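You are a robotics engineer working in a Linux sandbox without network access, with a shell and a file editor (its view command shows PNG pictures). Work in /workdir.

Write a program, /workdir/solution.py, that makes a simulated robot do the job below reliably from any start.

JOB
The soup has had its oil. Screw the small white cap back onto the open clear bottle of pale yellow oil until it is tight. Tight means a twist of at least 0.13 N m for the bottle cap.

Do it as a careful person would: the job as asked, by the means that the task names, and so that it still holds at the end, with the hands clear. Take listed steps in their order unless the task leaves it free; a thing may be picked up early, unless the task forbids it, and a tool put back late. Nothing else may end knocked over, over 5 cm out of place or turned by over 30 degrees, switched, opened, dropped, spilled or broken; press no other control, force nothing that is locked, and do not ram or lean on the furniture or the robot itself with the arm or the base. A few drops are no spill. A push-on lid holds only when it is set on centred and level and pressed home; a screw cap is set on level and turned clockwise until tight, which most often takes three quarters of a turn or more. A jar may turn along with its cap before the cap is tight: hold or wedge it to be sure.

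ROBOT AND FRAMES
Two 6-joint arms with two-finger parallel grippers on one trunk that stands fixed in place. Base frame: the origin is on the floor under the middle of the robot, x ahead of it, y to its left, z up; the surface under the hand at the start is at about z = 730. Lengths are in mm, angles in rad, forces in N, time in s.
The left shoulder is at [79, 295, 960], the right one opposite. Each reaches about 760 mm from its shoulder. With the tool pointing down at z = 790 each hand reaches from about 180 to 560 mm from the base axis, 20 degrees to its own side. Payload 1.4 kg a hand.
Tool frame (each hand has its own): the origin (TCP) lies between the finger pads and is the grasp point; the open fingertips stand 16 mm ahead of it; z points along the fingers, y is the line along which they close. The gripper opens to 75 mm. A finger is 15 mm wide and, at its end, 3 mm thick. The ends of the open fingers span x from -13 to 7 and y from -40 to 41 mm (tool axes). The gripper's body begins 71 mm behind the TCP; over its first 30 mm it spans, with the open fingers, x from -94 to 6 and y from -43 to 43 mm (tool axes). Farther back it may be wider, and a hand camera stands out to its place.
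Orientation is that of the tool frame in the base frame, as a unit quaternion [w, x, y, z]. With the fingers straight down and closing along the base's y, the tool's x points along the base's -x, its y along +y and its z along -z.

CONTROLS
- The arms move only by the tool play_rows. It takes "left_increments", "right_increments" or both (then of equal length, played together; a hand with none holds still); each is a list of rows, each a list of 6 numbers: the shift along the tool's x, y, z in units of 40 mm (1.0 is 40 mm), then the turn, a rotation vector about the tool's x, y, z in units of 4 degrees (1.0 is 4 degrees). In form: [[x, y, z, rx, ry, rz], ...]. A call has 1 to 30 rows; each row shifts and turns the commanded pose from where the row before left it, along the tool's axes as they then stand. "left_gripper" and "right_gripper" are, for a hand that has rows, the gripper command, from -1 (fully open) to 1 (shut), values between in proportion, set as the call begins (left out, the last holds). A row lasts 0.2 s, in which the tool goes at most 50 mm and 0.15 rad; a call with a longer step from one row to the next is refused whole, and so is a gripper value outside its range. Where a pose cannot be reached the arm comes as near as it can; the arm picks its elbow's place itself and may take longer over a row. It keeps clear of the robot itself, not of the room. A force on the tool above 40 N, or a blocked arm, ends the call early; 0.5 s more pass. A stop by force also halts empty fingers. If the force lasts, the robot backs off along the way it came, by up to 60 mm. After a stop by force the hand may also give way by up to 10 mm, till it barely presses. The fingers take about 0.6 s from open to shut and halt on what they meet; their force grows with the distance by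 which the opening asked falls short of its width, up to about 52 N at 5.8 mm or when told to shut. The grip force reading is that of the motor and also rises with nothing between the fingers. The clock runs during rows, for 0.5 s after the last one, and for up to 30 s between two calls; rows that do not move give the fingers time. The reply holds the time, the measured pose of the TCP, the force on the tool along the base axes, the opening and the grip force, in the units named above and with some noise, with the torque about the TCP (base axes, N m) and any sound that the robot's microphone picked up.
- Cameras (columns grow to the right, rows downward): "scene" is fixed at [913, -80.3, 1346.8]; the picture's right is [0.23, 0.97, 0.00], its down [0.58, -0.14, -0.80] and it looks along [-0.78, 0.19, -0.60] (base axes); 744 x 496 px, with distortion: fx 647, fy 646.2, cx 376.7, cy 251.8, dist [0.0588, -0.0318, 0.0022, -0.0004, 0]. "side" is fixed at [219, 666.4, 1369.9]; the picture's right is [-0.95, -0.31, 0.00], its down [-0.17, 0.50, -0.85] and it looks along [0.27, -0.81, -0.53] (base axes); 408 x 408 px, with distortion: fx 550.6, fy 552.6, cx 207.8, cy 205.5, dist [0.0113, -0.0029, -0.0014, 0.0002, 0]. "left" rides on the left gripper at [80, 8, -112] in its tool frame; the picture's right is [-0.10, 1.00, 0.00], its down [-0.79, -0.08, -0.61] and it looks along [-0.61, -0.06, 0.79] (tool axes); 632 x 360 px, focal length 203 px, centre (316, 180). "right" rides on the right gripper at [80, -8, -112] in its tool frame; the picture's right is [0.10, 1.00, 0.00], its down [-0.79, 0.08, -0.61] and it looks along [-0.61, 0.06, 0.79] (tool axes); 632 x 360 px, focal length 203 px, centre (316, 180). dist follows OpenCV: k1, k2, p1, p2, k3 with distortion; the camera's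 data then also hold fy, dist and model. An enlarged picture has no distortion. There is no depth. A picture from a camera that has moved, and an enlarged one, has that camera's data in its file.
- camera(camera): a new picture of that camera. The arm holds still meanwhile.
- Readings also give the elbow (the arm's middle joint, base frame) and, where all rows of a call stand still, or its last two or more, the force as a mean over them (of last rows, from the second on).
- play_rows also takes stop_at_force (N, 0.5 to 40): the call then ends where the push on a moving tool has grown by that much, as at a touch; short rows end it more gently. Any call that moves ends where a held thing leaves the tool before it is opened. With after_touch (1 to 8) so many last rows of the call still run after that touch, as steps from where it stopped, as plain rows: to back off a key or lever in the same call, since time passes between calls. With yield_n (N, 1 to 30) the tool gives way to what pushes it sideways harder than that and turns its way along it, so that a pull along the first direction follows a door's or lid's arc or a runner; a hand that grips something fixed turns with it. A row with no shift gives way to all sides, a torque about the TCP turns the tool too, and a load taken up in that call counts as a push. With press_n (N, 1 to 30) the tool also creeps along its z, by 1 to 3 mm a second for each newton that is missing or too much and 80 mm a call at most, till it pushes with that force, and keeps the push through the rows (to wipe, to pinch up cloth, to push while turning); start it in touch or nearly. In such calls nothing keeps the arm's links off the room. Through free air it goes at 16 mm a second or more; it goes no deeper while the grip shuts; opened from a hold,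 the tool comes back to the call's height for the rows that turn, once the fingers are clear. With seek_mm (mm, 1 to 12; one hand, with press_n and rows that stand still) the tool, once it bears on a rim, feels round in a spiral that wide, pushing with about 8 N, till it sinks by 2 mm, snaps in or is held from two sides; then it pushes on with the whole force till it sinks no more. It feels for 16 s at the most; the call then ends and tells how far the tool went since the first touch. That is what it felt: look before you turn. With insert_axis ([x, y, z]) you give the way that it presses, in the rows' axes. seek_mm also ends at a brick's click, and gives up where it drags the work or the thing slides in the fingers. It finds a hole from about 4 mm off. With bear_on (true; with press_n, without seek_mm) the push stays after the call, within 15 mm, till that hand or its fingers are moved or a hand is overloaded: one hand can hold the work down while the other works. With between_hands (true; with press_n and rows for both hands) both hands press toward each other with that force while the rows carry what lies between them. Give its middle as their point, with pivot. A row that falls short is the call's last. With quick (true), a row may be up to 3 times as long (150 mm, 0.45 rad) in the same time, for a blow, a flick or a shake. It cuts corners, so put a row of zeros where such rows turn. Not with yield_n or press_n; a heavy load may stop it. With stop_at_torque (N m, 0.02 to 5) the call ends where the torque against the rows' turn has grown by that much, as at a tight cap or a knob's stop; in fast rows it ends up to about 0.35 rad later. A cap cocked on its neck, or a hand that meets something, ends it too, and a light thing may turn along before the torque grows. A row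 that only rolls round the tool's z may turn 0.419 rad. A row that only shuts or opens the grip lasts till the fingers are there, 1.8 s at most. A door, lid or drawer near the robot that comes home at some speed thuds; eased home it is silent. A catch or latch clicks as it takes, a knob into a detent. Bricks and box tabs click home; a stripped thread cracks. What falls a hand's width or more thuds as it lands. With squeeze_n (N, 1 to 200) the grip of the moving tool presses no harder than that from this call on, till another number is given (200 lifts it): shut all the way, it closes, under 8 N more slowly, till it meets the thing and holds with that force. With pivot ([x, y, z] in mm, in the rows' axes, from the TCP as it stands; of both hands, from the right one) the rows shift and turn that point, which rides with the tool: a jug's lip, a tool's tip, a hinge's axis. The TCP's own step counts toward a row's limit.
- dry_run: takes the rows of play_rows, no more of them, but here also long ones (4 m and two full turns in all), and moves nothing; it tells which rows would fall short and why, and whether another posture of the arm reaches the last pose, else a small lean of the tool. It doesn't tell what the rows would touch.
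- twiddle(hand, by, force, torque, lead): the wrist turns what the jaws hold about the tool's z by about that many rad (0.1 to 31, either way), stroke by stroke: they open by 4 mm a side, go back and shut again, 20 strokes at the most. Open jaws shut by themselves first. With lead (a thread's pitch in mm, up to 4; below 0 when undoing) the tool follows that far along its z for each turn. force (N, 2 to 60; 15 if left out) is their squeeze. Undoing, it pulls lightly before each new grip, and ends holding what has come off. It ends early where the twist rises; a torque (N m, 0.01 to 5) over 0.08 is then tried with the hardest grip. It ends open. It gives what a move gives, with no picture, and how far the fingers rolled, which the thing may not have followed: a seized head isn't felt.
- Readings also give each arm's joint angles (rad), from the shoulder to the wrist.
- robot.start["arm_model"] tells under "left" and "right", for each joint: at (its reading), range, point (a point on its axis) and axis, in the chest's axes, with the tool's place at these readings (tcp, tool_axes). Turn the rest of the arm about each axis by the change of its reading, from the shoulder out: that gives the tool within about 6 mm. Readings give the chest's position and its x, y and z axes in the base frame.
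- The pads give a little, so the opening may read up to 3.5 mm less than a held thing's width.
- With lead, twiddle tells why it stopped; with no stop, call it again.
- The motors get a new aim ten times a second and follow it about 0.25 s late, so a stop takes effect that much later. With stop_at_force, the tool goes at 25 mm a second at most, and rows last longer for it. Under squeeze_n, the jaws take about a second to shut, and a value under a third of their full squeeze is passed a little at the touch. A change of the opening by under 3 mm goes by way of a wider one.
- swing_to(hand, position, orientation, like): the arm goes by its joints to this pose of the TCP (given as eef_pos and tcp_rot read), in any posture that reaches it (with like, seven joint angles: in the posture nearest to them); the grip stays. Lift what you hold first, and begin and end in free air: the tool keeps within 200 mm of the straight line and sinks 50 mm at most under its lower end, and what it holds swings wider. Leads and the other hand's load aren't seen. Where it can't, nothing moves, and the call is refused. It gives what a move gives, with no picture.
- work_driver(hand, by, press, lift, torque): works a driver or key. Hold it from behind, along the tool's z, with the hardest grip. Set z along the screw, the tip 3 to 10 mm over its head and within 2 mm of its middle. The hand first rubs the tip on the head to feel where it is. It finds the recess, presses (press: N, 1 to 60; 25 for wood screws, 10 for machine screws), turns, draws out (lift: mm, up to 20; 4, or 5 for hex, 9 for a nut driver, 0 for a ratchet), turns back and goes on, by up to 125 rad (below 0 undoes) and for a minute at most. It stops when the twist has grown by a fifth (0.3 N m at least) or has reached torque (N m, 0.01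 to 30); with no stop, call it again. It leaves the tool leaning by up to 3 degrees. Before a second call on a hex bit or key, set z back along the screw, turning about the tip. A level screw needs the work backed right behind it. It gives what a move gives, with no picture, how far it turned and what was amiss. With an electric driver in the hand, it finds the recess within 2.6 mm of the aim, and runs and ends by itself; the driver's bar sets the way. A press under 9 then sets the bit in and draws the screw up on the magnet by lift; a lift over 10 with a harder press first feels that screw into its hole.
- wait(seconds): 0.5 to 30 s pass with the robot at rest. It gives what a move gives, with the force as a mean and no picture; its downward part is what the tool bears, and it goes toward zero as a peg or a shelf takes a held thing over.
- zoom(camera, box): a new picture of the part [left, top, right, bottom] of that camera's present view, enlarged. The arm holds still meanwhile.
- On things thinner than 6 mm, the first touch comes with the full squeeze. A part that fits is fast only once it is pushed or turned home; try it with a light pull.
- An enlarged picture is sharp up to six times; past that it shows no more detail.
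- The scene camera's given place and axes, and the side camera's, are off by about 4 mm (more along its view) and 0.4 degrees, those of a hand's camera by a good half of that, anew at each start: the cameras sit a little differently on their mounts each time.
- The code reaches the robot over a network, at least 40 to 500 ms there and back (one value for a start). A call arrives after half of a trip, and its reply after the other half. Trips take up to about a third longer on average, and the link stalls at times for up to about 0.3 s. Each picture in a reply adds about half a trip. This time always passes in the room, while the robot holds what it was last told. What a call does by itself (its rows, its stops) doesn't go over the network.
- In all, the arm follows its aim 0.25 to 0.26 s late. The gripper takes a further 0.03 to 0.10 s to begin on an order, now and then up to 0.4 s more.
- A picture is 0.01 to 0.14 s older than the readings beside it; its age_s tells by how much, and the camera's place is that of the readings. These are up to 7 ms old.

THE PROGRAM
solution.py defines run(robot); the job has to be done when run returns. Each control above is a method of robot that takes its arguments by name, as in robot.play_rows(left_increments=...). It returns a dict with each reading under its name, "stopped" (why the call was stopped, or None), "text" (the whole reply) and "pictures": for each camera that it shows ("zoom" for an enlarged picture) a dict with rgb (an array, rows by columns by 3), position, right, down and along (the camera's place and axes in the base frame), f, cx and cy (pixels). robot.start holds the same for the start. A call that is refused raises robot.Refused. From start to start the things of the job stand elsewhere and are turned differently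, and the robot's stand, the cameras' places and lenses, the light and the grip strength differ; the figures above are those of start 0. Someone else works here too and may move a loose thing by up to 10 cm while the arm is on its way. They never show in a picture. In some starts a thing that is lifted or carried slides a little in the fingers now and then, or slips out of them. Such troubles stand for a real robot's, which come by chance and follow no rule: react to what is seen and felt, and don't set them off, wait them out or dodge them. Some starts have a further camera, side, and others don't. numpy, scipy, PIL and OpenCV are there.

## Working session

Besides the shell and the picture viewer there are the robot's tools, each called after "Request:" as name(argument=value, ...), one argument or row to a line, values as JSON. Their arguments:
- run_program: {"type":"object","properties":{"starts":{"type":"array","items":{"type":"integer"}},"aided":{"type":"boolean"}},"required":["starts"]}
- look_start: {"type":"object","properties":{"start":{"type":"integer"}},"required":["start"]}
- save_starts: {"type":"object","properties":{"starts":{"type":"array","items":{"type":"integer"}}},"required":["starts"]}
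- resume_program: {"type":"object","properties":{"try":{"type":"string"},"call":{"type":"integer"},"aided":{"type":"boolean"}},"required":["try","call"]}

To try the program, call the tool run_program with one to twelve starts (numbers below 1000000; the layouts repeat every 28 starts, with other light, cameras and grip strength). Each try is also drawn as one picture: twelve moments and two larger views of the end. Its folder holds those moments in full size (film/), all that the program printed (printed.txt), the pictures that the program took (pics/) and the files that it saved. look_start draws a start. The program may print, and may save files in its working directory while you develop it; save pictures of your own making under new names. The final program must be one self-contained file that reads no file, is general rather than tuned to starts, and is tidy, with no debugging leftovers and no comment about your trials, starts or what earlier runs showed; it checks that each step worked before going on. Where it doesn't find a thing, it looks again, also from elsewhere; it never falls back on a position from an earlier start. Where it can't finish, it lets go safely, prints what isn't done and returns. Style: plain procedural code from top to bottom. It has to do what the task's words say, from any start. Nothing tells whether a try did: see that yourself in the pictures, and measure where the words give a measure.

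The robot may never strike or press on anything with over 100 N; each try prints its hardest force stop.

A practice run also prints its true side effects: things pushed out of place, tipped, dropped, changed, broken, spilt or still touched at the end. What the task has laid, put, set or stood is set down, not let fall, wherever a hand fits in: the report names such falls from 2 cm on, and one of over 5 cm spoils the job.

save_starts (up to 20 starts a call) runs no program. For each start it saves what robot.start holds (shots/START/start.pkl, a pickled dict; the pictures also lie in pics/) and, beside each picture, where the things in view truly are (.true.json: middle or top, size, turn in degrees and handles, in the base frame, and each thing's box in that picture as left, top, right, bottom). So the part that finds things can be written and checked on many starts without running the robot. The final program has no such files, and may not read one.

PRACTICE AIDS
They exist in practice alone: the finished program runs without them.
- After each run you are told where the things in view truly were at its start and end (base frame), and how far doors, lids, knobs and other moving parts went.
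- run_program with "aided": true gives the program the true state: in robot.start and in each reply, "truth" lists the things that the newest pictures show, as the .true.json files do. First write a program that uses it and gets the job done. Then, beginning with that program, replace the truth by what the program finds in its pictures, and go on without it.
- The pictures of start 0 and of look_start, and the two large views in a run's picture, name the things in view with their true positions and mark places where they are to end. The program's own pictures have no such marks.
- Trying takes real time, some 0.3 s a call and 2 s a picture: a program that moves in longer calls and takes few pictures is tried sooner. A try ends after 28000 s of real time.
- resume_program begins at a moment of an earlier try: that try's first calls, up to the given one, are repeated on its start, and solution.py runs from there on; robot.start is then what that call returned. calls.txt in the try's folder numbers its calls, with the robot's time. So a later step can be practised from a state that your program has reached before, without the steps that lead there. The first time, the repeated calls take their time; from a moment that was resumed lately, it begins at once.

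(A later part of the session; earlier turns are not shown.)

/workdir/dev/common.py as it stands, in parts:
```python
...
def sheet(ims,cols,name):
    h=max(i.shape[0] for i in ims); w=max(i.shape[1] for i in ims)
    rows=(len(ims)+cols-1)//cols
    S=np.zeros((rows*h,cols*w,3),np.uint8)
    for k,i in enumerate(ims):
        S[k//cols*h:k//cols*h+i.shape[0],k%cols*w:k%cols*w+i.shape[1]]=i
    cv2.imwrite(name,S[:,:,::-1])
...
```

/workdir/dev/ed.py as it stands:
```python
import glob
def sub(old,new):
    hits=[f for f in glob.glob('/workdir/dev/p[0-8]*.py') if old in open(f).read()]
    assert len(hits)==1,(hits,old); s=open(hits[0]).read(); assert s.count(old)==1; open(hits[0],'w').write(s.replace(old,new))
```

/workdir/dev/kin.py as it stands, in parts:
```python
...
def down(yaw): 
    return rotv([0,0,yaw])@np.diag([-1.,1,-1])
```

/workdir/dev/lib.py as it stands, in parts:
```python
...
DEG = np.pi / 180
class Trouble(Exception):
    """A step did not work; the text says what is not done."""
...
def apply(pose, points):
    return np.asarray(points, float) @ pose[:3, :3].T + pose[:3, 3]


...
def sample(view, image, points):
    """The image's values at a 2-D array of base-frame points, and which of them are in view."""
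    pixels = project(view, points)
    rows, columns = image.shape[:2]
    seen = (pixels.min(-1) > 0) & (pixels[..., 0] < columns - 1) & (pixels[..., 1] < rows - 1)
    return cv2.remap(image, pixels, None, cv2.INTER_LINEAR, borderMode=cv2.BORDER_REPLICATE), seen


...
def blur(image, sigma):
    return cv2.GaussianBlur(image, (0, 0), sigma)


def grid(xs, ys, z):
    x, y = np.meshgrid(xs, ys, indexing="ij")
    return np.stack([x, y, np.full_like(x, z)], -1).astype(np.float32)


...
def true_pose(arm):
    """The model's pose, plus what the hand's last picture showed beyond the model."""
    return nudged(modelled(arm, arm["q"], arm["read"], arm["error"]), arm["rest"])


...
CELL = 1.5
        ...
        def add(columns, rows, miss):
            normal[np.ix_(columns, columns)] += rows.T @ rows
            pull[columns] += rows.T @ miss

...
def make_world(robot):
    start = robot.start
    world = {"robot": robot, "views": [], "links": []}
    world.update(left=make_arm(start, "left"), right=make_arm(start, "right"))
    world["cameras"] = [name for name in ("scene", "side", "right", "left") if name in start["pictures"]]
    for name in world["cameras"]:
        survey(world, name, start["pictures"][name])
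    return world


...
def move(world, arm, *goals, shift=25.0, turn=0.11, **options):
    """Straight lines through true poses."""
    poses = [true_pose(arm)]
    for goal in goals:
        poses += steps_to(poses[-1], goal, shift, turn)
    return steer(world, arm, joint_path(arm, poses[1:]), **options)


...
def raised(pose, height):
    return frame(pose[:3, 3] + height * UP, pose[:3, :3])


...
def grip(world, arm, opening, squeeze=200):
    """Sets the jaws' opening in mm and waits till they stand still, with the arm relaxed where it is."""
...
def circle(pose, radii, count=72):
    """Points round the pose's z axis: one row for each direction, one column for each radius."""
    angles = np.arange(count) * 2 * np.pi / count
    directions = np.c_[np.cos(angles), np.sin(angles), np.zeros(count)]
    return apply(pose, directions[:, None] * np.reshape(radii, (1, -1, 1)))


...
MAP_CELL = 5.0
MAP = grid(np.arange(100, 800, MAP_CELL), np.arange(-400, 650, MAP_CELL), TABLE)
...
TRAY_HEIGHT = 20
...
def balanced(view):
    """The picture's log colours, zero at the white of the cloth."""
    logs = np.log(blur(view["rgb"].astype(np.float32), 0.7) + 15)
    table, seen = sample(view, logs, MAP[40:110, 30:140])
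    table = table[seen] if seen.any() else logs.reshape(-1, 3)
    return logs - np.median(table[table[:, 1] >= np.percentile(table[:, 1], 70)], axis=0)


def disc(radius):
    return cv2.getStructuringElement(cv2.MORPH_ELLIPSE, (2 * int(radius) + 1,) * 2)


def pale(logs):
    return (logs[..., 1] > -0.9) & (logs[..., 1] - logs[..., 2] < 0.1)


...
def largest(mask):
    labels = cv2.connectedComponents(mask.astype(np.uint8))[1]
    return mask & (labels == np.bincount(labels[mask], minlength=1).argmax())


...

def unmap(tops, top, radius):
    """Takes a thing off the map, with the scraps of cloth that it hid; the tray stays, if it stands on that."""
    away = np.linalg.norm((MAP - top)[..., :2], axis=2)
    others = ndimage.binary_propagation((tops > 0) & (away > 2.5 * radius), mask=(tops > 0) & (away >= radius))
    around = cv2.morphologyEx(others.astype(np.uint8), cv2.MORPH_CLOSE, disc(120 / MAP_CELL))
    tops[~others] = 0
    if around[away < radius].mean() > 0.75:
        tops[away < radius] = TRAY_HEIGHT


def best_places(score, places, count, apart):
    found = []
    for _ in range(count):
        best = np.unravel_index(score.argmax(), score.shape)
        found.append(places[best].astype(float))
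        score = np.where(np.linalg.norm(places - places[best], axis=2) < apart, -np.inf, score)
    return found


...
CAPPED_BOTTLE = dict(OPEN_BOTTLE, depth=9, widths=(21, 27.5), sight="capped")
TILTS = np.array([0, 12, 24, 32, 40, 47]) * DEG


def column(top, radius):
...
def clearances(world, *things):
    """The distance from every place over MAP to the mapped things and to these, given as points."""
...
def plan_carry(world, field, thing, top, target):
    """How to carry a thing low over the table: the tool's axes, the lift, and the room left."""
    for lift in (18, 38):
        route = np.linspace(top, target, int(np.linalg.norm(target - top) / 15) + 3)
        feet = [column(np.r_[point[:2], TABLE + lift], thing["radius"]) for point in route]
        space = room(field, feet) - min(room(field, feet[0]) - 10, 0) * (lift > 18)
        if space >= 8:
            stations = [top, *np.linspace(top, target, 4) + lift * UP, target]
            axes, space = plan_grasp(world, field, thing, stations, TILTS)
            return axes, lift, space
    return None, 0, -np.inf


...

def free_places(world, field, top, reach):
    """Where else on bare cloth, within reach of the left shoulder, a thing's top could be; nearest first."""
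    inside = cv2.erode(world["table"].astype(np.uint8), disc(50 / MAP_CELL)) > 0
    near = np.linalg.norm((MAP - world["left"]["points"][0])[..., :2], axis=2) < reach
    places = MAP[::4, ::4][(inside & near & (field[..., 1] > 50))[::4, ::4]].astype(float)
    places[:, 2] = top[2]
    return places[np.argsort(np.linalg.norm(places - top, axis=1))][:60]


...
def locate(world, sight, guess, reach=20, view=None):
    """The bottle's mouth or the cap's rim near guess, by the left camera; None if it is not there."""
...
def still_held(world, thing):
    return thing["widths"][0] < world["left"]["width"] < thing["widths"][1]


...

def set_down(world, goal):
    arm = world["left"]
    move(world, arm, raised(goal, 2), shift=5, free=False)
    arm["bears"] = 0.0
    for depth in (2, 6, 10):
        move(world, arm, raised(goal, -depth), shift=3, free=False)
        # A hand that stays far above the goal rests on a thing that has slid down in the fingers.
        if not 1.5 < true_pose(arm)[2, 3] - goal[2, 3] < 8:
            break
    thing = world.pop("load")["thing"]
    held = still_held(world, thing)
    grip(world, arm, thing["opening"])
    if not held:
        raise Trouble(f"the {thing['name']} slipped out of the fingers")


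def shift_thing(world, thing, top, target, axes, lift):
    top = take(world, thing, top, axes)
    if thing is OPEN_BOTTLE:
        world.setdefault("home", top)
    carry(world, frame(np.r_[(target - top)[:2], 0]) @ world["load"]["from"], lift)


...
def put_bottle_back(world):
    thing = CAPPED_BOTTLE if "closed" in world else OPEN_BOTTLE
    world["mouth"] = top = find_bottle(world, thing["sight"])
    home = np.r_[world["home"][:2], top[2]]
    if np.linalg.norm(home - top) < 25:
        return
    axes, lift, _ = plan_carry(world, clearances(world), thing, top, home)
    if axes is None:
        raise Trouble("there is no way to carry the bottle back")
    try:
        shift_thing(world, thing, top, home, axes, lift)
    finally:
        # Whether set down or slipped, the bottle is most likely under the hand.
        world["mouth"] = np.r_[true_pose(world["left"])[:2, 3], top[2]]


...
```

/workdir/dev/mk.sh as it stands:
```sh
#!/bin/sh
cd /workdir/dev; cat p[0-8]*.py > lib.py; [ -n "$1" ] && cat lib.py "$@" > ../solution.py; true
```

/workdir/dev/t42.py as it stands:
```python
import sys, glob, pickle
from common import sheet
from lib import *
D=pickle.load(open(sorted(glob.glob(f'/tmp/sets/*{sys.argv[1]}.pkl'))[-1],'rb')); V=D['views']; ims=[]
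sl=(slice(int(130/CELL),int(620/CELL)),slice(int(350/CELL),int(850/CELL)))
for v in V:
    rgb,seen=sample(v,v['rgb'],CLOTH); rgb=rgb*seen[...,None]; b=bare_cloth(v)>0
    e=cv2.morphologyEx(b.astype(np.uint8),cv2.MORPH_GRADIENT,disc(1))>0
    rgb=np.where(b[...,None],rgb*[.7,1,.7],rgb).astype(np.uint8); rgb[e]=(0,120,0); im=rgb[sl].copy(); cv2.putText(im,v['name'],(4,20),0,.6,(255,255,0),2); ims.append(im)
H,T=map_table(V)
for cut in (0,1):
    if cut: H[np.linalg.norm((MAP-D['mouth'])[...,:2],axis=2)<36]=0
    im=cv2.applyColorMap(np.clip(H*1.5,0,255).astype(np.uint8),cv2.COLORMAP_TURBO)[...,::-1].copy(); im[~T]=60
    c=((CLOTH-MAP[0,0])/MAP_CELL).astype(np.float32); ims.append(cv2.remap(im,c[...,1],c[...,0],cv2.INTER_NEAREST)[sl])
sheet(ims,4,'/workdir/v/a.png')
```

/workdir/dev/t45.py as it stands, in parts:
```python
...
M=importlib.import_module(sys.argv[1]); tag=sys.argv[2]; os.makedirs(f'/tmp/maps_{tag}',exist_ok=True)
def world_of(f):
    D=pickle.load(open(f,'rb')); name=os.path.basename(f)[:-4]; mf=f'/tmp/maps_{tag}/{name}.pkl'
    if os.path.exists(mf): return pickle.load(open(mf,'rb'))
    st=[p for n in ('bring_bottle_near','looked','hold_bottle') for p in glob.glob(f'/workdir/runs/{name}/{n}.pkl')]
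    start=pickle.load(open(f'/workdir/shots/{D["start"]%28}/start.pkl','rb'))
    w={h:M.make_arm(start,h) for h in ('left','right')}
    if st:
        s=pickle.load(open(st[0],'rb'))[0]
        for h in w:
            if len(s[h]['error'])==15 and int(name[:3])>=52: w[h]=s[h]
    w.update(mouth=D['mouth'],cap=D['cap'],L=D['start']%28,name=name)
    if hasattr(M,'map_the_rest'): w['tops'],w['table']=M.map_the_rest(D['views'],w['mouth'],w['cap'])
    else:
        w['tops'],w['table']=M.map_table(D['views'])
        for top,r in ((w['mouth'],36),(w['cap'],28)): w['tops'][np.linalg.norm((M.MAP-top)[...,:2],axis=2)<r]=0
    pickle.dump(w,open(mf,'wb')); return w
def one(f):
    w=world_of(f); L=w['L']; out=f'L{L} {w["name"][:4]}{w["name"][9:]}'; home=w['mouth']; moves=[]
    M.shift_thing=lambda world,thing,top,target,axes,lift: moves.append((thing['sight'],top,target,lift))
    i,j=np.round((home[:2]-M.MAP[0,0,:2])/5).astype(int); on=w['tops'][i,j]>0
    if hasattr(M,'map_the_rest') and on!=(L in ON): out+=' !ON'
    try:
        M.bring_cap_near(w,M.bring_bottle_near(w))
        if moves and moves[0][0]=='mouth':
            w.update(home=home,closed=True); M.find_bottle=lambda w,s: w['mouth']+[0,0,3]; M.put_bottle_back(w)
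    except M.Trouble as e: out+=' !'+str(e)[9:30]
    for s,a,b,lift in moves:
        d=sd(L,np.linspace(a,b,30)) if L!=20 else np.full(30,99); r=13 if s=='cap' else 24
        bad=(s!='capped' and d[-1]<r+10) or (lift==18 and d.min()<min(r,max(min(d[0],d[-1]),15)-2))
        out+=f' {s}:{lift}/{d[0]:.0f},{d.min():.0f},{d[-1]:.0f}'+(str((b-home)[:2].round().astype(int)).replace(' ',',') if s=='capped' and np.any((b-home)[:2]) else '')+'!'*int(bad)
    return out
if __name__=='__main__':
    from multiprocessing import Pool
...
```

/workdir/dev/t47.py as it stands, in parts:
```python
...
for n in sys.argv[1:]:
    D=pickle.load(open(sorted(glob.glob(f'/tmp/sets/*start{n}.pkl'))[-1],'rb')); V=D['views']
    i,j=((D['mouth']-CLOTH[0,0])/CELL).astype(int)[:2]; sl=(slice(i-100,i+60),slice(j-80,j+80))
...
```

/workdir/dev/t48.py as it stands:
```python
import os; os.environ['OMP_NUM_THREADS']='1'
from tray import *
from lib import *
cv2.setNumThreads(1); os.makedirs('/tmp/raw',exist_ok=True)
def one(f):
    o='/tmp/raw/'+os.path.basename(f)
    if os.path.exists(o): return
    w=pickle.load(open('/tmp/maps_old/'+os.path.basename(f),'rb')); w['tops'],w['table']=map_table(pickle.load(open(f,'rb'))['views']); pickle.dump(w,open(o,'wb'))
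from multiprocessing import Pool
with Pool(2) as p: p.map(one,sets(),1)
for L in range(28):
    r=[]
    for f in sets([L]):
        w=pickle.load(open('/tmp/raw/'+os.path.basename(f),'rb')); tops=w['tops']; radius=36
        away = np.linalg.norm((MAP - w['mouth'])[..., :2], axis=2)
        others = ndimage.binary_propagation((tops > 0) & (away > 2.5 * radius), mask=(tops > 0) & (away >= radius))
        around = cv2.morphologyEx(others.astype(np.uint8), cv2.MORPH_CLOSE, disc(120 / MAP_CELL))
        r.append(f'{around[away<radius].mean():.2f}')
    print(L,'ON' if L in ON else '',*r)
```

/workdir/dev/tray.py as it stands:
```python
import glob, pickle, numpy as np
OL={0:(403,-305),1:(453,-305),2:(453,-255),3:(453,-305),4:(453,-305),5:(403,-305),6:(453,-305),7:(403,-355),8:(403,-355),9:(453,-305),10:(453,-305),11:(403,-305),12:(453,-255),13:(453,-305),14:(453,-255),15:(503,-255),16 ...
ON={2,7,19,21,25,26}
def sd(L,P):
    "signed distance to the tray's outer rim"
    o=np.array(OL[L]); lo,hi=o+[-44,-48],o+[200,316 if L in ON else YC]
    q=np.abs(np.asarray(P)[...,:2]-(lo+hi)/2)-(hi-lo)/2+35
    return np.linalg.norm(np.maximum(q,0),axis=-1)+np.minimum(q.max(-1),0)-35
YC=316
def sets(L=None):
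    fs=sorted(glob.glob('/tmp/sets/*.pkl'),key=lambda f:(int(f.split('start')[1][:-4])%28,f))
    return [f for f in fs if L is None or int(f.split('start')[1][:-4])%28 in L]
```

```bash
cd /workdir/dev; python3 - <<'E'
from ed import sub
s=open('lib.py').read(); cur=s[s.index('def unmap('):s.index('def best_places(')]
sub(cur,'''def distances(point):
    """How far each cell of MAP is from a point, seen from above."""
    return np.linalg.norm((MAP - point)[..., :2], axis=2)


def unmap(tops, top, radius):
    """Takes a thing off the map, with the scraps of cloth that it hid; the tray stays, if it stands on that."""
    away = distances(top)
    others = ndimage.binary_propagation((tops > 0) & (away > 2 * radius), mask=(tops > 0) & (away >= radius))
    around = cv2.morphologyEx(others.astype(np.uint8), cv2.MORPH_CLOSE, disc(120 / MAP_CELL))
    tops[~others] = 0
    if around[away < radius].mean() > 0.7:
        tops[away < radius] = TRAY_HEIGHT


''')
sub('''def free_places(world, field, top, reach):
    """Where else on bare cloth, within reach of the left shoulder, a thing's top could be; nearest first."""
    inside = cv2.erode(world["table"].astype(np.uint8), disc(50 / MAP_CELL)) > 0
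    near = np.linalg.norm((MAP - world["left"]["points"][0])[..., :2], axis=2) < reach
''','''def usable_table(world):
    """The table's cells, without those where a thing would not come down."""
    return world["table"] & np.all([distances(place) > MAP_CELL for place in world["bad places"]], axis=0)


def clear_of_edges(world, top):
    """The place close to top that has most room to the tray's rim, the table's edge and other things."""
    tops, away = world["tops"], distances(top)
    even = usable_table(world) & (tops <= TRAY_HEIGHT) & (cv2.morphologyEx(tops, cv2.MORPH_GRADIENT, disc(1)) == 0)
    spare = np.minimum(MAP_CELL * ndimage.distance_transform_edt(even), 45)
    score = np.where(away < 16, spare - 0.2 * away, -np.inf)
    return np.r_[MAP[np.unravel_index(score.argmax(), score.shape)][:2], top[2]]


def free_places(world, field, top, reach):
    """Where else on bare cloth, within reach of the left shoulder, a thing's top could be; nearest first."""
    inside = cv2.erode(usable_table(world).astype(np.uint8), disc(50 / MAP_CELL)) > 0
    near = distances(world["left"]["points"][0]) < reach
''')
sub('''    world = {"robot": robot, "views": [], "links": []}''','''    world = {"robot": robot, "views": [], "links": [], "bad places": []}''')
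sub('''TILTS = np.array([0, 12, 24, 32, 40, 47]) * DEG
''','''TILTS = np.array([0, 12, 24, 32, 40, 47]) * DEG
LOW_LIFT, HIGH_LIFT = 18, 38  # Over the cloth, and over the tray's rim
''')
sub('for lift in (18, 38):','for lift in (LOW_LIFT, HIGH_LIFT):')
sub('* (lift > 18)','* (lift > LOW_LIFT)')
cur=s[s.index('def set_down('):s.index('def shift_thing(')]
sub(cur,'''def stands_on_table(world, thing, place):
    """Whether the left camera shows the held thing's top as low as it is when it stands at place."""
    top = locate(world, thing["sight"], place, 7)
    return top is not None and np.linalg.norm((top - place)[:2]) < 8


def set_down(world, goal):
    """Lowers the left hand's load till it stands, and only then lets go."""
    arm, load, thing = world["left"], world["load"], world["load"]["thing"]
    move(world, arm, raised(goal, 2), shift=5, free=False)
    arm["bears"] = 0.0
    for depth in (2, 6, 10):
        move(world, arm, raised(goal, -depth), shift=3, free=False)
        short = true_pose(arm)[2, 3] - goal[2, 3]
        if not 1.5 < short < 8:
            break
    held, place = still_held(world, thing), apply(true_pose(arm), thing["in_hand"])
    # Where the hand stays far above the goal, the thing has either slid down in the fingers or met something.
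    if held and short >= 8 and goal is not load["from"] and not stands_on_table(world, thing, place):
        world["bad places"].append(place)
        load["lift"] = HIGH_LIFT
        raise Trouble(f"the {thing['name']} does not come down to the table")
    del world["load"]
    grip(world, arm, thing["opening"])
    if not held:
        raise Trouble(f"the {thing['name']} slipped out of the fingers")


''')
sub('''    axes, lift, _ = plan_carry(world, clearances(world), thing, top, home)
''','''    home = clear_of_edges(world, home)
    axes, lift, _ = plan_carry(world, clearances(world), thing, top, home)
''')
E
./mk.sh
python3 - <<'E'
s=open('/workdir/dev/t45.py').read()
s=s.replace('''def world_of(f):
''','''def world_of(f):
    if hasattr(M,'unmap'):
        w=pickle.load(open('/tmp/raw/'+os.path.basename(f),'rb')); M.unmap(w['tops'],w['mouth'],36); M.unmap(w['tops'],w['cap'],28); w['bad places']=[]; return w
''')
s=s.replace('''    return out
''','''    if moves and moves[-1][0]=='capped' and L!=20:
        def mg(p): d=sd(L,p); return f"tray {-d-15-22 if d<0 else d-22:.0f} bowl {np.linalg.norm(p[:2]-OL[L]-[90,133])-112-22:.0f} edge {p[0]-OL[L][0]+121-18:.0f}"
        out+=f' | {mg(home)} -> {mg(moves[-1][2])}'
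    return out
''')
open('/workdir/dev/t45.py','w').write(s)
E
time python3 t45.py lib new2; grep '|' /tmp/new2.txt | sed 's/ cap:[^ ]*//'
```

```text
97
L11 054_308963 !hand has no room to t
L2 036_329506 mouth:38/-51,-51,51 capped:38/51,-51,-51[-6,,0] | tray 14 bowl 5 edge 151 -> tray 14 bowl 6 edge 145
L2 047_125330 mouth:38/-51,-51,51 capped:38/51,-51,-51[-7,,0] | tray 14 bowl 5 edge 152 -> tray 14 bowl 6 edge 145
L2 048_125330 mouth:38/-51,-51,51 capped:38/51,-51,-51[-7,,0] | tray 14 bowl 5 edge 152 -> tray 14 bowl 6 edge 145
L2 057_624430 mouth:38/-50,-50,59 capped:38/59,-56,-56[-14,,-6] | tray 13 bowl 6 edge 149 -> tray 19 bowl 6 edge 135
L6 049_164590 mouth:38/21,21,89 capped:18/89,34,34[,7,13] | tray -1 bowl 83 edge 118 -> tray 12 bowl 93 edge 125
L6 052_461614 mouth:18/21,21,89 capped:18/89,29,29[2,8] | tray -1 bowl 83 edge 118 -> tray 7 bowl 90 edge 120
L7 036_681135 mouth:38/-37,-37,99 capped:38/99,-51,-51[,,5,-14] | tray -0 bowl 16 edge 225 -> tray 14 bowl 3 edge 230
L7 047_800499 mouth:38/-37,-37,60 capped:38/60,-51,-51[,,8,-14] | tray 0 bowl 16 edge 227 -> tray 14 bowl 5 edge 235
L7 057_463295 mouth:38/-36,-36,60 capped:38/60,-46,-46[,,0,-10] | tray -1 bowl 16 edge 225 -> tray 9 bowl 7 edge 225
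L9 036_634041 mouth:18/50,50,109 capped:18/109,59,59[12,,9] | tray 28 bowl 107 edge 133 -> tray 37 bowl 113 edge 145
L9 047_711013 mouth:18/50,50,89 capped:18/89,59,59[1,9] | tray 28 bowl 107 edge 134 -> tray 37 bowl 115 edge 135
L9 048_28009 mouth:18/49,49,89 capped:18/89,59,59[11,10] | tray 27 bowl 106 edge 134 -> tray 37 bowl 113 edge 145
L9 054_248117 mouth:18/49,49,89 capped:18/89,59,59[,8,10] | tray 27 bowl 106 edge 132 -> tray 37 bowl 114 edge 140
L10 032_122 mouth:18/61,42,56 capped:18/56,41,59[,2,-1] | tray 39 bowl 74 edge -2 -> tray 37 bowl 72 edge 0
L10 047_777738 mouth:18/61,42,56 capped:18/56,37,49[12,-6] | tray 39 bowl 74 edge -2 -> tray 27 bowl 61 edge 10
L10 048_777738 mouth:18/61,42,56 capped:18/56,37,49[12,-6] | tray 39 bowl 75 edge -2 -> tray 27 bowl 61 edge 10
L10 054_763346 mouth:18/61,38,43 capped:18/43,35,49[12,-2] | tray 39 bowl 75 edge -2 -> tray 27 bowl 63 edge 10
L10 063_68442 mouth:18/60,41,56 capped:18/56,37,49[11,,0] | tray 38 bowl 73 edge -1 -> tray 27 bowl 63 edge 10
L15 032_267 mouth:38/32,32,84 capped:18/84,44,44[,3,12] | tray 10 bowl 85 edge 152 -> tray 22 bowl 96 edge 155
L15 047_315939 mouth:38/32,32,103 capped:18/103,44,44[,7,12] | tray 10 bowl 85 edge 153 -> tray 22 bowl 95 edge 160
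L15 052_94739 mouth:38/31,31,84 capped:18/84,44,44[,1,13] | tray 9 bowl 83 edge 154 -> tray 22 bowl 96 edge 155
L17 036_730145 mouth:18/70,70,119 capped:18/119,69,69[,0,-1] | tray 48 bowl 120 edge 170 -> tray 47 bowl 119 edge 170
L19 032_355 mouth:38/-36,-36,57 capped:38/57,-41,-41[,0,-5] | tray -1 bowl 32 edge 115 -> tray 4 bowl 28 edge 115
L19 047_450427 mouth:38/-36,-36,46 capped:38/46,-46,-46[,,7,-10] | tray -1 bowl 34 edge 113 -> tray 9 bowl 21 edge 120
L19 054_493883 mouth:38/-35,-35,46 capped:38/46,-51,-51[,-2,-16] | tray -2 bowl 35 edge 112 -> tray 14 bowl 22 edge 110
L19 063_171183 mouth:38/-35,-35,41 capped:38/41,-46,-46[,,7,-11] | tray -2 bowl 34 edge 113 -> tray 9 bowl 21 edge 120
L21 032_385 mouth:38/-37,-37,79 capped:38/79,-46,-46[-1,-9] | tray -0 bowl 12 edge 196 -> tray 9 bowl 3 edge 195
L21 047_637777 mouth:38/-38,-38,60 capped:38/60,-46,-46[,0,-8] | tray 1 bowl 11 edge 195 -> tray 9 bowl 3 edge 195
L21 057_157213 mouth:38/-37,-37,79 capped:38/79,-51,-51[,-1,-14] | tray -0 bowl 12 edge 196 -> tray 14 bowl -2 edge 195
L22 032_414 mouth:18/41,30,49 capped:18/49,32,44[-3,,5] | tray 19 bowl 68 edge 18 -> tray 22 bowl 74 edge 15
L22 047_329274 mouth:18/42,31,49 capped:18/49,34,49[-7,-1] | tray 20 bowl 70 edge 17 -> tray 27 bowl 76 edge 10
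L22 048_28022 mouth:18/41,31,49 capped:18/49,32,44[-3,-1] | tray 19 bowl 69 edge 18 -> tray 22 bowl 71 edge 15
L22 057_165502 mouth:18/40,30,49 capped:18/49,32,44[-4,-1] | tray 18 bowl 68 edge 19 -> tray 22 bowl 71 edge 15
L23 032_443 mouth:18/20,20,69 capped:18/69,34,34[-8,14] | tray -2 bowl 70 edge 178 -> tray 12 bowl 84 edge 170
L23 049_230995 mouth:18/22,22,89 capped:18/89,34,34[,3,12] | tray 0 bowl 72 edge 177 -> tray 12 bowl 83 edge 180
L23 057_289263 mouth:18/19,19,69 capped:18/69,34,34[,2,15] | tray -3 bowl 69 edge 178 -> tray 12 bowl 83 edge 180
L23 058_289263 mouth:18/19,19,69 capped:18/69,34,34[,2,15] | tray -3 bowl 69 edge 178 -> tray 12 bowl 83 edge 180
L25 035_53 mouth:38/-45,-45,91 capped:38/91,-46,-46[-1,-1] | tray 8 bowl 21 edge 121 -> tray 9 bowl 21 edge 120
L25 047_505537 mouth:38/-44,-44,43 capped:38/43,-51,-51[,4,-7] | tray 7 bowl 23 edge 121 -> tray 14 bowl 14 edge 125
L25 057_277505 mouth:38/-43,-43,52 capped:38/52,-46,-46[-2,-3] | tray 6 bowl 23 edge 122 -> tray 9 bowl 21 edge 120
L26 036_772658 mouth:38/-43,-43,89 capped:38/89,-41,-41[14,,2] | tray 6 bowl 7 edge 216 -> tray 4 bowl 13 edge 230
L26 047_26178 mouth:38/-43,-43,52 capped:38/52,-56,-56[,-1,-13] | tray 6 bowl 8 edge 216 -> tray 19 bowl -5 edge 215
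L26 048_28026 mouth:38/-43,-43,52 capped:38/52,-46,-46[,3,-3] | tray 6 bowl 8 edge 217 -> tray 9 bowl 6 edge 220
L26 057_546110 mouth:38/-43,-43,89 capped:38/89,-46,-46[11,-3] | tray 6 bowl 7 edge 214 -> tray 9 bowl 7 edge 225
L26 058_546110 mouth:38/-44,-44,89 capped:38/89,-46,-46[10,-2] | tray 7 bowl 7 edge 215 -> tray 9 bowl 7 edge 225
real	3m30.602s
user	6m22.928s
sys	0m18.671s
```

```bash
cd /workdir/dev; cat > t49.py <<'E'
import sys
from common import sheet
from tray import *
from lib import *
ims=[]
for f in sys.argv[1:]:
  for d in ('maps_old','raw'):
    w=pickle.load(open(glob.glob(f'/tmp/{d}/*{f}.pkl')[-1],'rb'))
    if d=='raw': unmap(w['tops'],w['mouth'],36); unmap(w['tops'],w['cap'],28)
    H,T=w['tops'],w['table']; im=cv2.applyColorMap(np.clip(H*1.5,0,255).astype(np.uint8),cv2.COLORMAP_TURBO)[...,::-1].copy(); im[~T]=60
    im=cv2.resize(im,None,fx=3,fy=3,interpolation=cv2.INTER_NEAREST); P=lambda p:(int((p[1]+402.5)*.6),int((p[0]-97.5)*.6))
    cv2.circle(im,P(w['mouth']),13,(255,255,255)); cv2.circle(im,P(w['cap']),8,(255,255,255)); cv2.circle(im,P(np.add(OL[w['L']],[90,133])),67,(255,255,255))
    ims.append(im[80:])
sheet(ims,2,'/workdir/v/a.png')
E
python3 t49.py 308963 157213 26178; grep L11 /tmp/old.txt /tmp/new2.txt; head -20 ../runs/054_start308963/log.txt
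```

```text
/tmp/old.txt:L11 032_151 cap:18/79,79,89
/tmp/old.txt:L11 048_28011 cap:18/81,81,89
/tmp/old.txt:L11 054_308963
/tmp/new2.txt:L11 032_151 cap:18/79,79,89
/tmp/new2.txt:L11 048_28011 cap:18/81,81,89
/tmp/new2.txt:L11 054_308963 !hand has no room to t
 #0 t=0 close_bottle 
  #11 cap [545.   92.  744.8] -> [-1.5  0.9  0.7] share 0.97
  #14 mouth [331. -15. 875.] -> [-0.9  3.1 -0.3] share 0.99
  #14 t=47 bring_bottle_near 
  bring_bottle_near -> heading=75.0 stroke=[65.9 25.9]
  #14 t=47 bring_cap_near  heading=75.0 stroke=[65.9 25.9]
  #14 t=47 hold_bottle  heading=75.0 stroke=[65.9 25.9]
   #17 mouth [330.1 -11.9 875. ] -> [-0.5 -1.2 -0.6] share 0.99
   grip right 10 -> 42.4
   grip right 200 -> 42.3
   #36 mouth [329.6 -13.2 875. ] -> [-1.1  1.9 -0.9] share 1.00
  #36 t=106 fetch_cap 
   #36 t=106 take  cap [543.5  92.9 745.5] <h77 t0>
    #41 cap [543.5  92.9 744.8] -> [-0.8 -0.6  0.8] share 0.83
    grip left 22 -> 24.7
   take -> [542.6  92.3 745.6]
  #47 t=132 seat_cap 
   #52 cap [329.1 -12.7 928.2] -> [-1.5 -0.9 -0.2] share 0.50
   cap_in_hand  left [-0.2  0.   5.4] -> [1.3 1.  5.6]
   #53 mouth [328.6 -11.3 875. ] -> [-0.4 -0.5 -1. ] share 0.83
```

View /workdir/v/a.png

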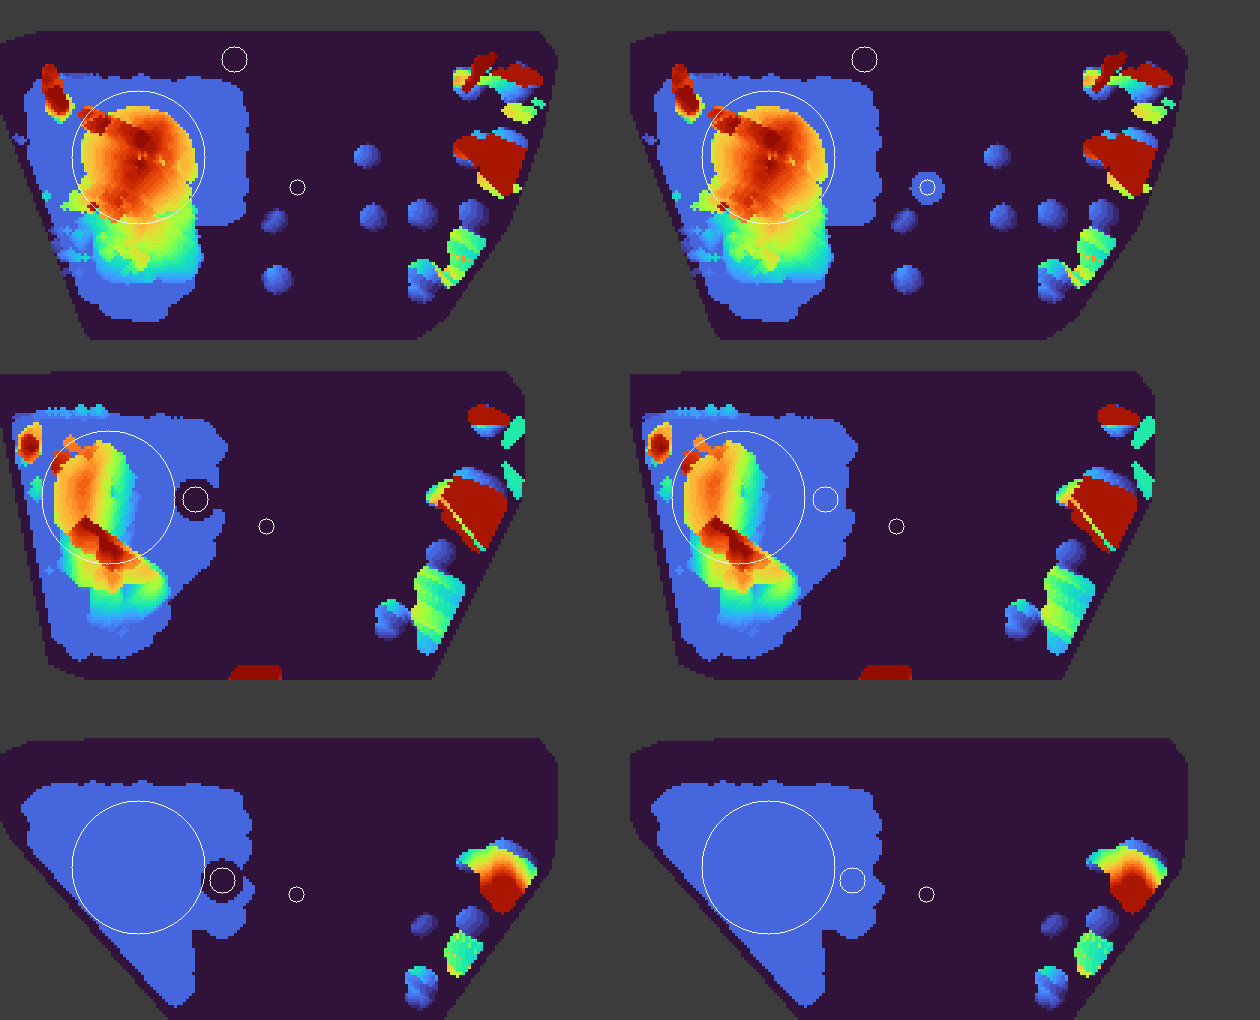

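```bash
cd /workdir/dev; cat > t50.py <<'E'
import sys
from common import sheet
from tray import *
from lib import *
R=[]
for f in sets():
    w=pickle.load(open('/tmp/raw/'+os.path.basename(f),'rb'))
    if w['L']==20: continue
    d=distances(np.r_[np.add(OL[w['L']],[90,133]),0]); R.append(((w['tops'][d<85]>=85).mean().round(2),w['L'],w['name']))
for r in sorted(R)[:16]: print(*r)
ims=[]
for n in sys.argv[1:]:
    D=pickle.load(open(sorted(glob.glob(f'/tmp/sets/*start{n}.pkl'))[-1],'rb')); V=D['views']; c=np.add(OL[D['start']%28],[90,133])
    G=grid(c[0]+np.arange(-140,140,1.75),c[1]+np.arange(-140,140,1.75),815)
    for v in (V+V)[:10]:
        rgb,seen=sample(v,v['rgb'],G); rgb=(rgb*seen[...,None]).copy(); white=sample(v,cv2.erode(pale(balanced(v)).astype(np.float32),disc(1)),G)[0]>.5
        rgb[white&seen]=rgb[white&seen]*[.5,.5,1]; cv2.putText(rgb,v['name'],(2,12),0,.45,(0,255,0)); ims.append(rgb)
if ims: sheet(ims,10,'/workdir/v/a.png')
E
sed -i 's/^import glob, pickle/import os, glob, pickle/' tray.py; python3 t50.py 157213 26178 308963
```

```text
0.0 25 047_start505537
0.0 26 047_start26178
0.55 21 057_start157213
0.78 8 049_start211828
0.8 6 052_start461614
0.87 9 054_start248117
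0.94 5 054_start338749
0.95 24 035_start24
0.96 17 047_start613357
0.97 7 036_start681135
0.98 2 047_start125330
0.98 2 048_start125330
0.98 9 047_start711013
0.98 14 052_start789614
0.98 15 047_start315939
0.99 17 052_start613357
```

View /workdir/v/a.png

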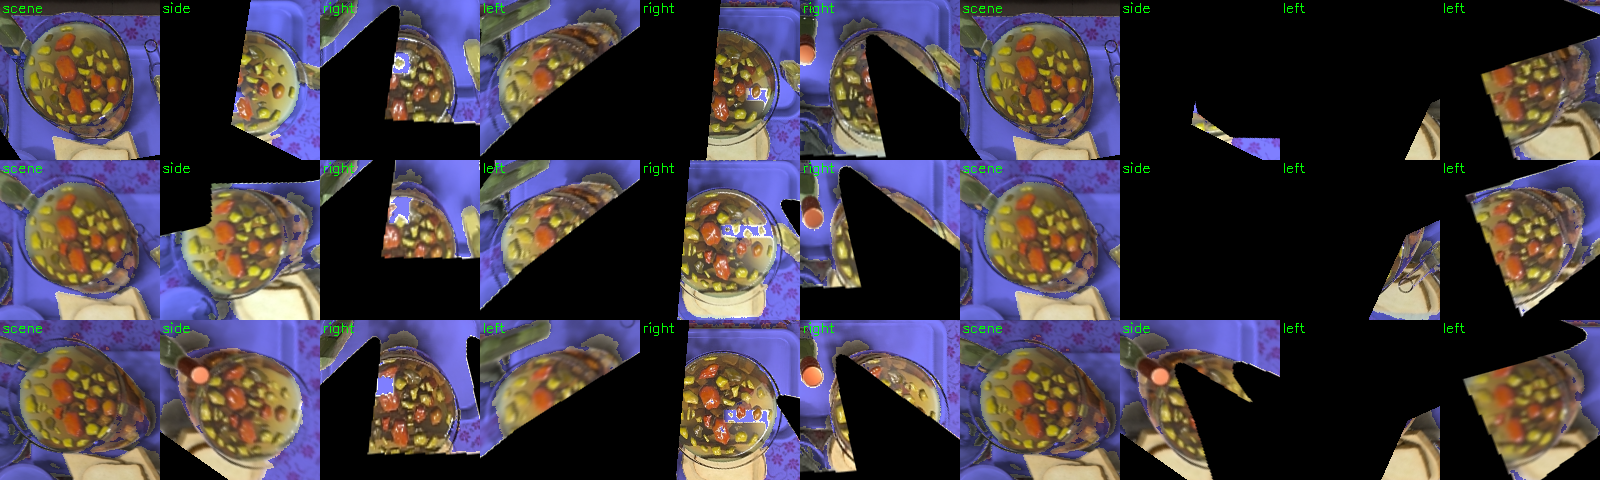

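```bash
cd /workdir/dev; python3 - <<'E'
from tray import *
from lib import *
for n in (157213,26178,505537,308963):
    V=pickle.load(open(sorted(glob.glob(f'/tmp/sets/*start{n}.pkl'))[-1],'rb'))['views']
    print(n,'share of masked pixels taken for white:',[round(float(pale(balanced(v))[~v['rgb'].any(2)].mean()),2) for v in V if (~v['rgb'].any(2)).any()])
from ed import sub
sub('''    table = table[seen] if seen.any() else logs.reshape(-1, 3)
''','''    seen &= sample(view, view["rgb"], MAP[40:110, 30:140])[0].min(2) > 20
    table = table[seen] if seen.sum() > 50 else np.log([[200.0] * 3], dtype=np.float32)
''')
sub('''    logs = np.log(blur(view["rgb"].astype(np.float32), 0.7) + 15)
    table, seen = sample(view, logs, MAP[40:110, 30:140])
    seen &= sample(view, view["rgb"], MAP[40:110, 30:140])[0].min(2) > 20
    table = table[seen] if seen.sum() > 50 else np.log([[200.0] * 3], dtype=np.float32)
''','''    logs = np.log(blur(view["rgb"].astype(np.float32), 0.7) + 15)
    table, seen = sample(view, logs, MAP[40:110, 30:140])
    table = table[seen & (table[..., 1] > np.log(25))]  # Not where the robot is painted out
    if len(table) < 50:
        return logs - np.float32(np.log(200))
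''')
sub('''    around = cv2.morphologyEx(others.astype(np.uint8), cv2.MORPH_CLOSE, disc(120 / MAP_CELL))
    tops[~others] = 0
    if around[away < radius].mean() > 0.7:''','''    tray = cv2.morphologyEx(largest(others).astype(np.uint8), cv2.MORPH_CLOSE, disc(120 / MAP_CELL))
    tops[~others] = 0
    if tray[away < radius].mean() > 0.7:''')
sub('''    even = usable_table(world) & (tops <= TRAY_HEIGHT) & (cv2.morphologyEx(tops, cv2.MORPH_GRADIENT, disc(1)) == 0)
    spare = np.minimum(MAP_CELL * ndimage.distance_transform_edt(even), 45)
    score = np.where(away < 16, spare - 0.2 * away, -np.inf)
''','''    even = usable_table(world) & (cv2.morphologyEx(tops, cv2.MORPH_GRADIENT, disc(1)) == 0)
    to_edge, to_tall = (MAP_CELL * ndimage.distance_transform_edt(free) for free in (even, tops <= TRAY_HEIGHT))
    # The bowl's clear rim reaches beyond the soup that is mapped.
    score = np.where(away < 14, np.minimum(np.minimum(to_edge, 45), to_tall - 10) - 0.2 * away, -np.inf)
''')
E
./mk.sh; rm -r /tmp/raw
sed -i 's/2.5 \* radius/2 * radius/; s/morphologyEx(others.astype/morphologyEx(largest(others).astype/' t48.py
time python3 t48.py | tr '\n' ';'; python3 t50.py | head -8;  time python3 t45.py lib new3; grep '|' /tmp/new3.txt | sed 's/ cap:[^ ]*//' | grep -E '^L(2|6|7|10|19|21|23|25|26) '
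```

```text
157213 share of masked pixels taken for white: [0.0, 0.0, 0.0, 0.0, 0.0, 0.0, 0.0, 1.0, 0.0, 0.0]
26178 share of masked pixels taken for white: [0.0, 0.0, 0.0, 0.0, 0.0, 0.0, 0.0, 1.0, 0.0, 0.0]
505537 share of masked pixels taken for white: [0.0, 0.0, 0.0, 0.0, 0.0, 0.0, 0.0, 1.0, 0.0, 0.0]
308963 share of masked pixels taken for white: [0.0, 0.0, 0.0, 0.0, 0.0, 0.0, 0.0, 0.0, 0.0, 0.0]
0  0.00 0.00 0.00 0.00;1  0.01 0.01 0.02 0.01;2 ON 1.00 1.00 1.00 1.00;3  0.01 0.00 0.00;4  0.00 0.00;5  0.03 0.13 0.00;6  0.49 0.41;7 ON 1.00 0.95 1.00;8  0.00 0.00 0.00;9  0.06 0.00 0.04 0.02;10  0.00 0.00 0.00 0.00 0.00;11  0.00 0.00 0.00;12  0.00 0.00 0.00;13  0.00 0.00 0.00;14  0.02 0.00 0.02 0.01 0.02 0.02;15  0.17 0.17 0.15;16  0.00 0.00 0.00;17  0.00 0.00 0.00;18  0.10 0.10 0.09;19 ON 1.00 1.00 0.88 0.92;20  0.20 0.18 0.23 0.13 0.16;21 ON 1.00 1.00 1.00;22  0.00 0.00 0.00 0.00;23  0.29 0.15 0.21 0.21;24  0.00 0.00;25 ON 1.00 1.00 1.00;26 ON 1.00 1.00 1.00 1.00 1.00;27  0.00 0.00 0.00;0.78 8 049_start211828
0.94 5 054_start338749
0.95 24 035_start24
0.98 2 047_start125330
0.98 2 048_start125330
0.98 9 047_start711013
0.98 14 052_start789614
0.98 15 047_start315939
97
L7 036_681135 !hand has no room to t mouth:38/-37,-37,179
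L26 047_26178 !no place where both h
L2 036_329506 mouth:38/-51,-51,51 capped:38/51,-46,-46[4,5] | tray 14 bowl 5 edge 151 -> tray 9 bowl 8 edge 155
L2 047_125330 mouth:38/-51,-51,51 capped:38/51,-46,-46[-2,,5] | tray 14 bowl 5 edge 152 -> tray 9 bowl 10 edge 150
L2 048_125330 mouth:38/-51,-51,51 capped:38/51,-46,-46[-2,,5] | tray 14 bowl 5 edge 152 -> tray 9 bowl 10 edge 150
L2 057_624430 mouth:38/-50,-50,59 capped:38/59,-51,-51[-9,-1] | tray 13 bowl 6 edge 149 -> tray 14 bowl 8 edge 140
L6 049_164590 mouth:38/21,21,89 capped:38/89,24,24[2,3] | tray -1 bowl 83 edge 118 -> tray 2 bowl 85 edge 120
L6 052_461614 mouth:18/21,21,89 capped:18/89,29,29[2,8] | tray -1 bowl 83 edge 118 -> tray 7 bowl 90 edge 120
L7 047_800499 mouth:38/-37,-37,60 capped:38/60,-46,-46[-2,-9] | tray 0 bowl 16 edge 227 -> tray 9 bowl 7 edge 225
L7 057_463295 mouth:38/-36,-36,60 capped:38/60,-41,-41[,0,-5] | tray -1 bowl 16 edge 225 -> tray 4 bowl 12 edge 225
L10 032_122 mouth:18/61,42,56 capped:18/56,41,59[,2,-1] | tray 39 bowl 74 edge -2 -> tray 37 bowl 72 edge 0
L10 047_777738 mouth:18/61,42,56 capped:18/56,37,49[12,-6] | tray 39 bowl 74 edge -2 -> tray 27 bowl 61 edge 10
L10 048_777738 mouth:18/61,42,56 capped:18/56,37,49[12,-6] | tray 39 bowl 75 edge -2 -> tray 27 bowl 61 edge 10
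L10 054_763346 mouth:18/61,38,43 capped:18/43,35,49[12,-2] | tray 39 bowl 75 edge -2 -> tray 27 bowl 63 edge 10
L10 063_68442 mouth:18/60,41,56 capped:18/56,37,49[11,,0] | tray 38 bowl 73 edge -1 -> tray 27 bowl 63 edge 10
L19 032_355 mouth:38/-36,-36,57 capped:38/57,-41,-41[,0,-5] | tray -1 bowl 32 edge 115 -> tray 4 bowl 28 edge 115
L19 047_450427 mouth:38/-36,-36,46 capped:38/46,-46,-46[,,7,-10] | tray -1 bowl 34 edge 113 -> tray 9 bowl 21 edge 120
L19 054_493883 mouth:38/-35,-35,46 capped:38/46,-46,-46[,-2,-11] | tray -2 bowl 35 edge 112 -> tray 9 bowl 26 edge 110
L19 063_171183 mouth:38/-35,-35,41 capped:38/41,-46,-46[,,7,-11] | tray -2 bowl 34 edge 113 -> tray 9 bowl 21 edge 120
L21 032_385 mouth:38/-37,-37,79 capped:38/79,-46,-46[-1,-9] | tray -0 bowl 12 edge 196 -> tray 9 bowl 3 edge 195
L21 047_637777 mouth:38/-38,-38,60 capped:38/60,-46,-46[,0,-8] | tray 1 bowl 11 edge 195 -> tray 9 bowl 3 edge 195
L21 057_157213 mouth:38/-37,-37,79 capped:38/79,-41,-41[-1,-4] | tray -0 bowl 12 edge 196 -> tray 4 bowl 8 edge 195
L23 032_443 mouth:18/20,20,69 capped:18/69,24,24[-3,,4] | tray -2 bowl 70 edge 178 -> tray 2 bowl 74 edge 175
L23 049_230995 mouth:18/22,22,89 capped:18/89,34,34[,3,12] | tray 0 bowl 72 edge 177 -> tray 12 bowl 83 edge 180
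L23 057_289263 mouth:18/19,19,69 capped:18/69,29,29[,2,10] | tray -3 bowl 69 edge 178 -> tray 7 bowl 78 edge 180
L23 058_289263 mouth:18/19,19,69 capped:18/69,29,29[,2,10] | tray -3 bowl 69 edge 178 -> tray 7 bowl 78 edge 180
L25 035_53 mouth:38/-45,-45,91 capped:38/91,-46,-46[-1,-1] | tray 8 bowl 21 edge 121 -> tray 9 bowl 21 edge 120
L25 047_505537 mouth:38/-44,-44,43 capped:38/43,-51,-51[,4,-7] | tray 7 bowl 23 edge 121 -> tray 14 bowl 14 edge 125
L25 057_277505 mouth:38/-43,-43,52 capped:38/52,-46,-46[-2,-3] | tray 6 bowl 23 edge 122 -> tray 9 bowl 21 edge 120
L26 036_772658 mouth:38/-43,-43,89 capped:38/89,-41,-41[9,2] | tray 6 bowl 7 edge 216 -> tray 4 bowl 12 edge 225
L26 048_28026 mouth:38/-43,-43,52 capped:38/52,-41,-41[-2,,2] | tray 6 bowl 8 edge 217 -> tray 4 bowl 10 edge 215
L26 057_546110 mouth:38/-43,-43,89 capped:38/89,-41,-41[11,,2] | tray 6 bowl 7 edge 214 -> tray 4 bowl 12 edge 225
L26 058_546110 mouth:38/-44,-44,89 capped:38/89,-41,-41[10,,3] | tray 7 bowl 7 edge 215 -> tray 4 bowl 12 edge 225
real	3m25.787s
user	6m4.185s
sys	0m27.973s

real	5m34.384s
user	8m37.775s
sys	0m22.894s
```

```bash
cd /workdir/dev; python3 t49.py 681135 26178 211828; cp ../v/a.png ../v/b.png; python3 - <<'E'
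s=open('t42.py').read()
s=s.replace("sl=(slice(int(130/CELL),int(620/CELL)),slice(int(350/CELL),int(850/CELL)))","sl=(slice(int(160/CELL),int(650/CELL)),slice(int(300/CELL),int(900/CELL)))")
open('t42.py','w').write(s)
E
python3 t42.py 681135
```

```text
(no output)
```

View /workdir/v/b.png

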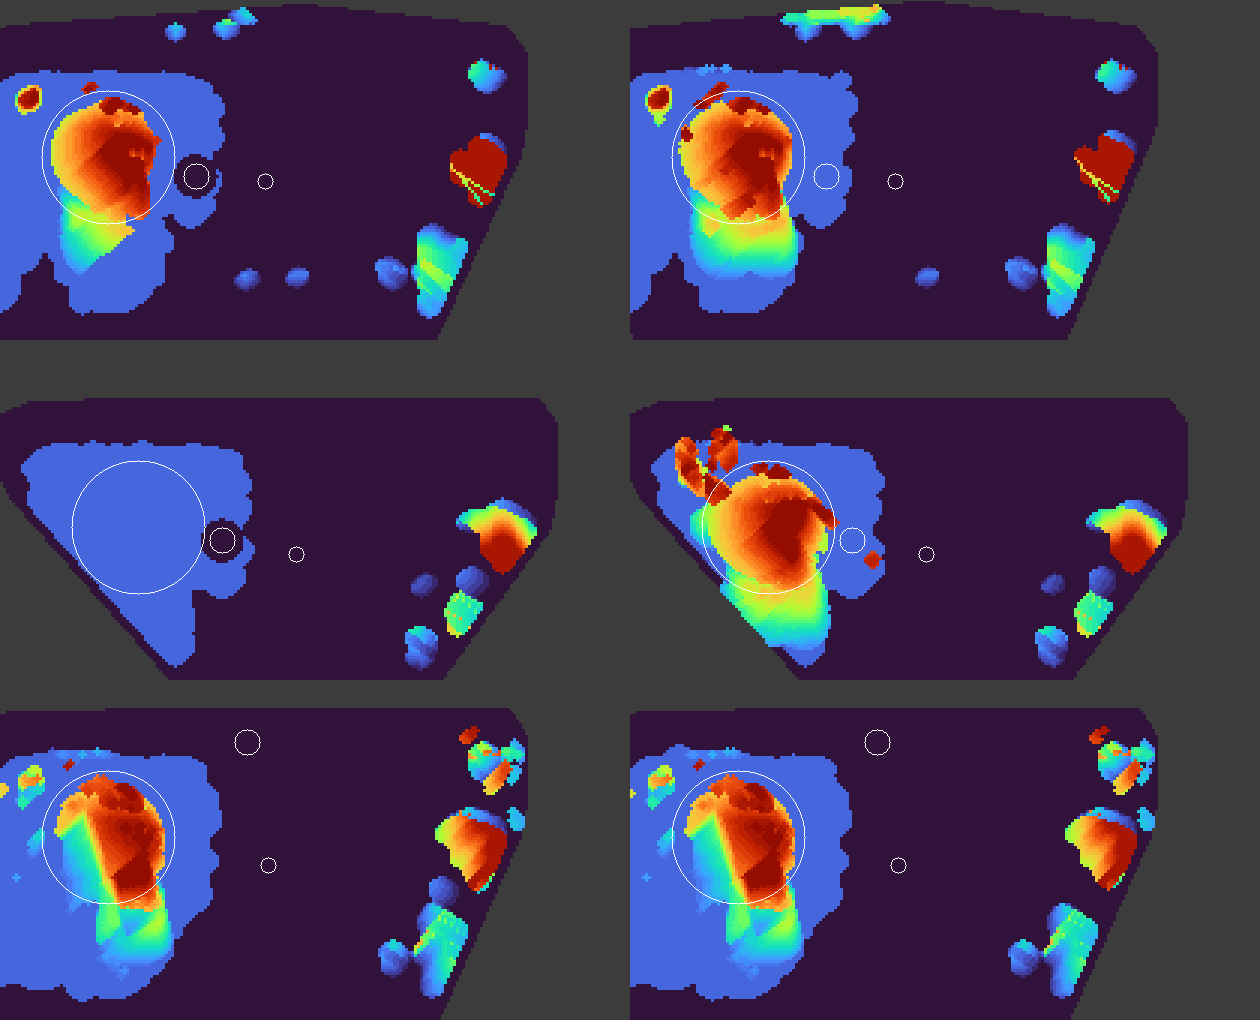

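```bash
cd /workdir/dev; sed -i 's/slice(int(160\/CELL),int(650\/CELL))/slice(int(60\/CELL),int(400\/CELL))/' t42.py; python3 t42.py 681135; python3 - <<'E'
from tray import *
from lib import *
R=[]
for f in sets():
    w=pickle.load(open('/tmp/raw/'+os.path.basename(f),'rb'))
    if w['L']!=20: R.append((int(MAP[w['table']][:,0].min()-OL[w['L']][0]+121),w['L'],w['name']))
print(sorted(R)[:8], sorted(R)[-2:])
E
```

```text
[(-47, 7, '036_start681135'), (-22, 10, '032_start122'), (-12, 3, '036_start486867'), (-12, 3, '049_start550539'), (-12, 3, '052_start293667'), (-12, 19, '047_start450427'), (-7, 0, '036_start234920'), (-7, 0, '047_start741048')] [(3, 21, '057_start157213'), (3, 25, '057_start277505')]
```

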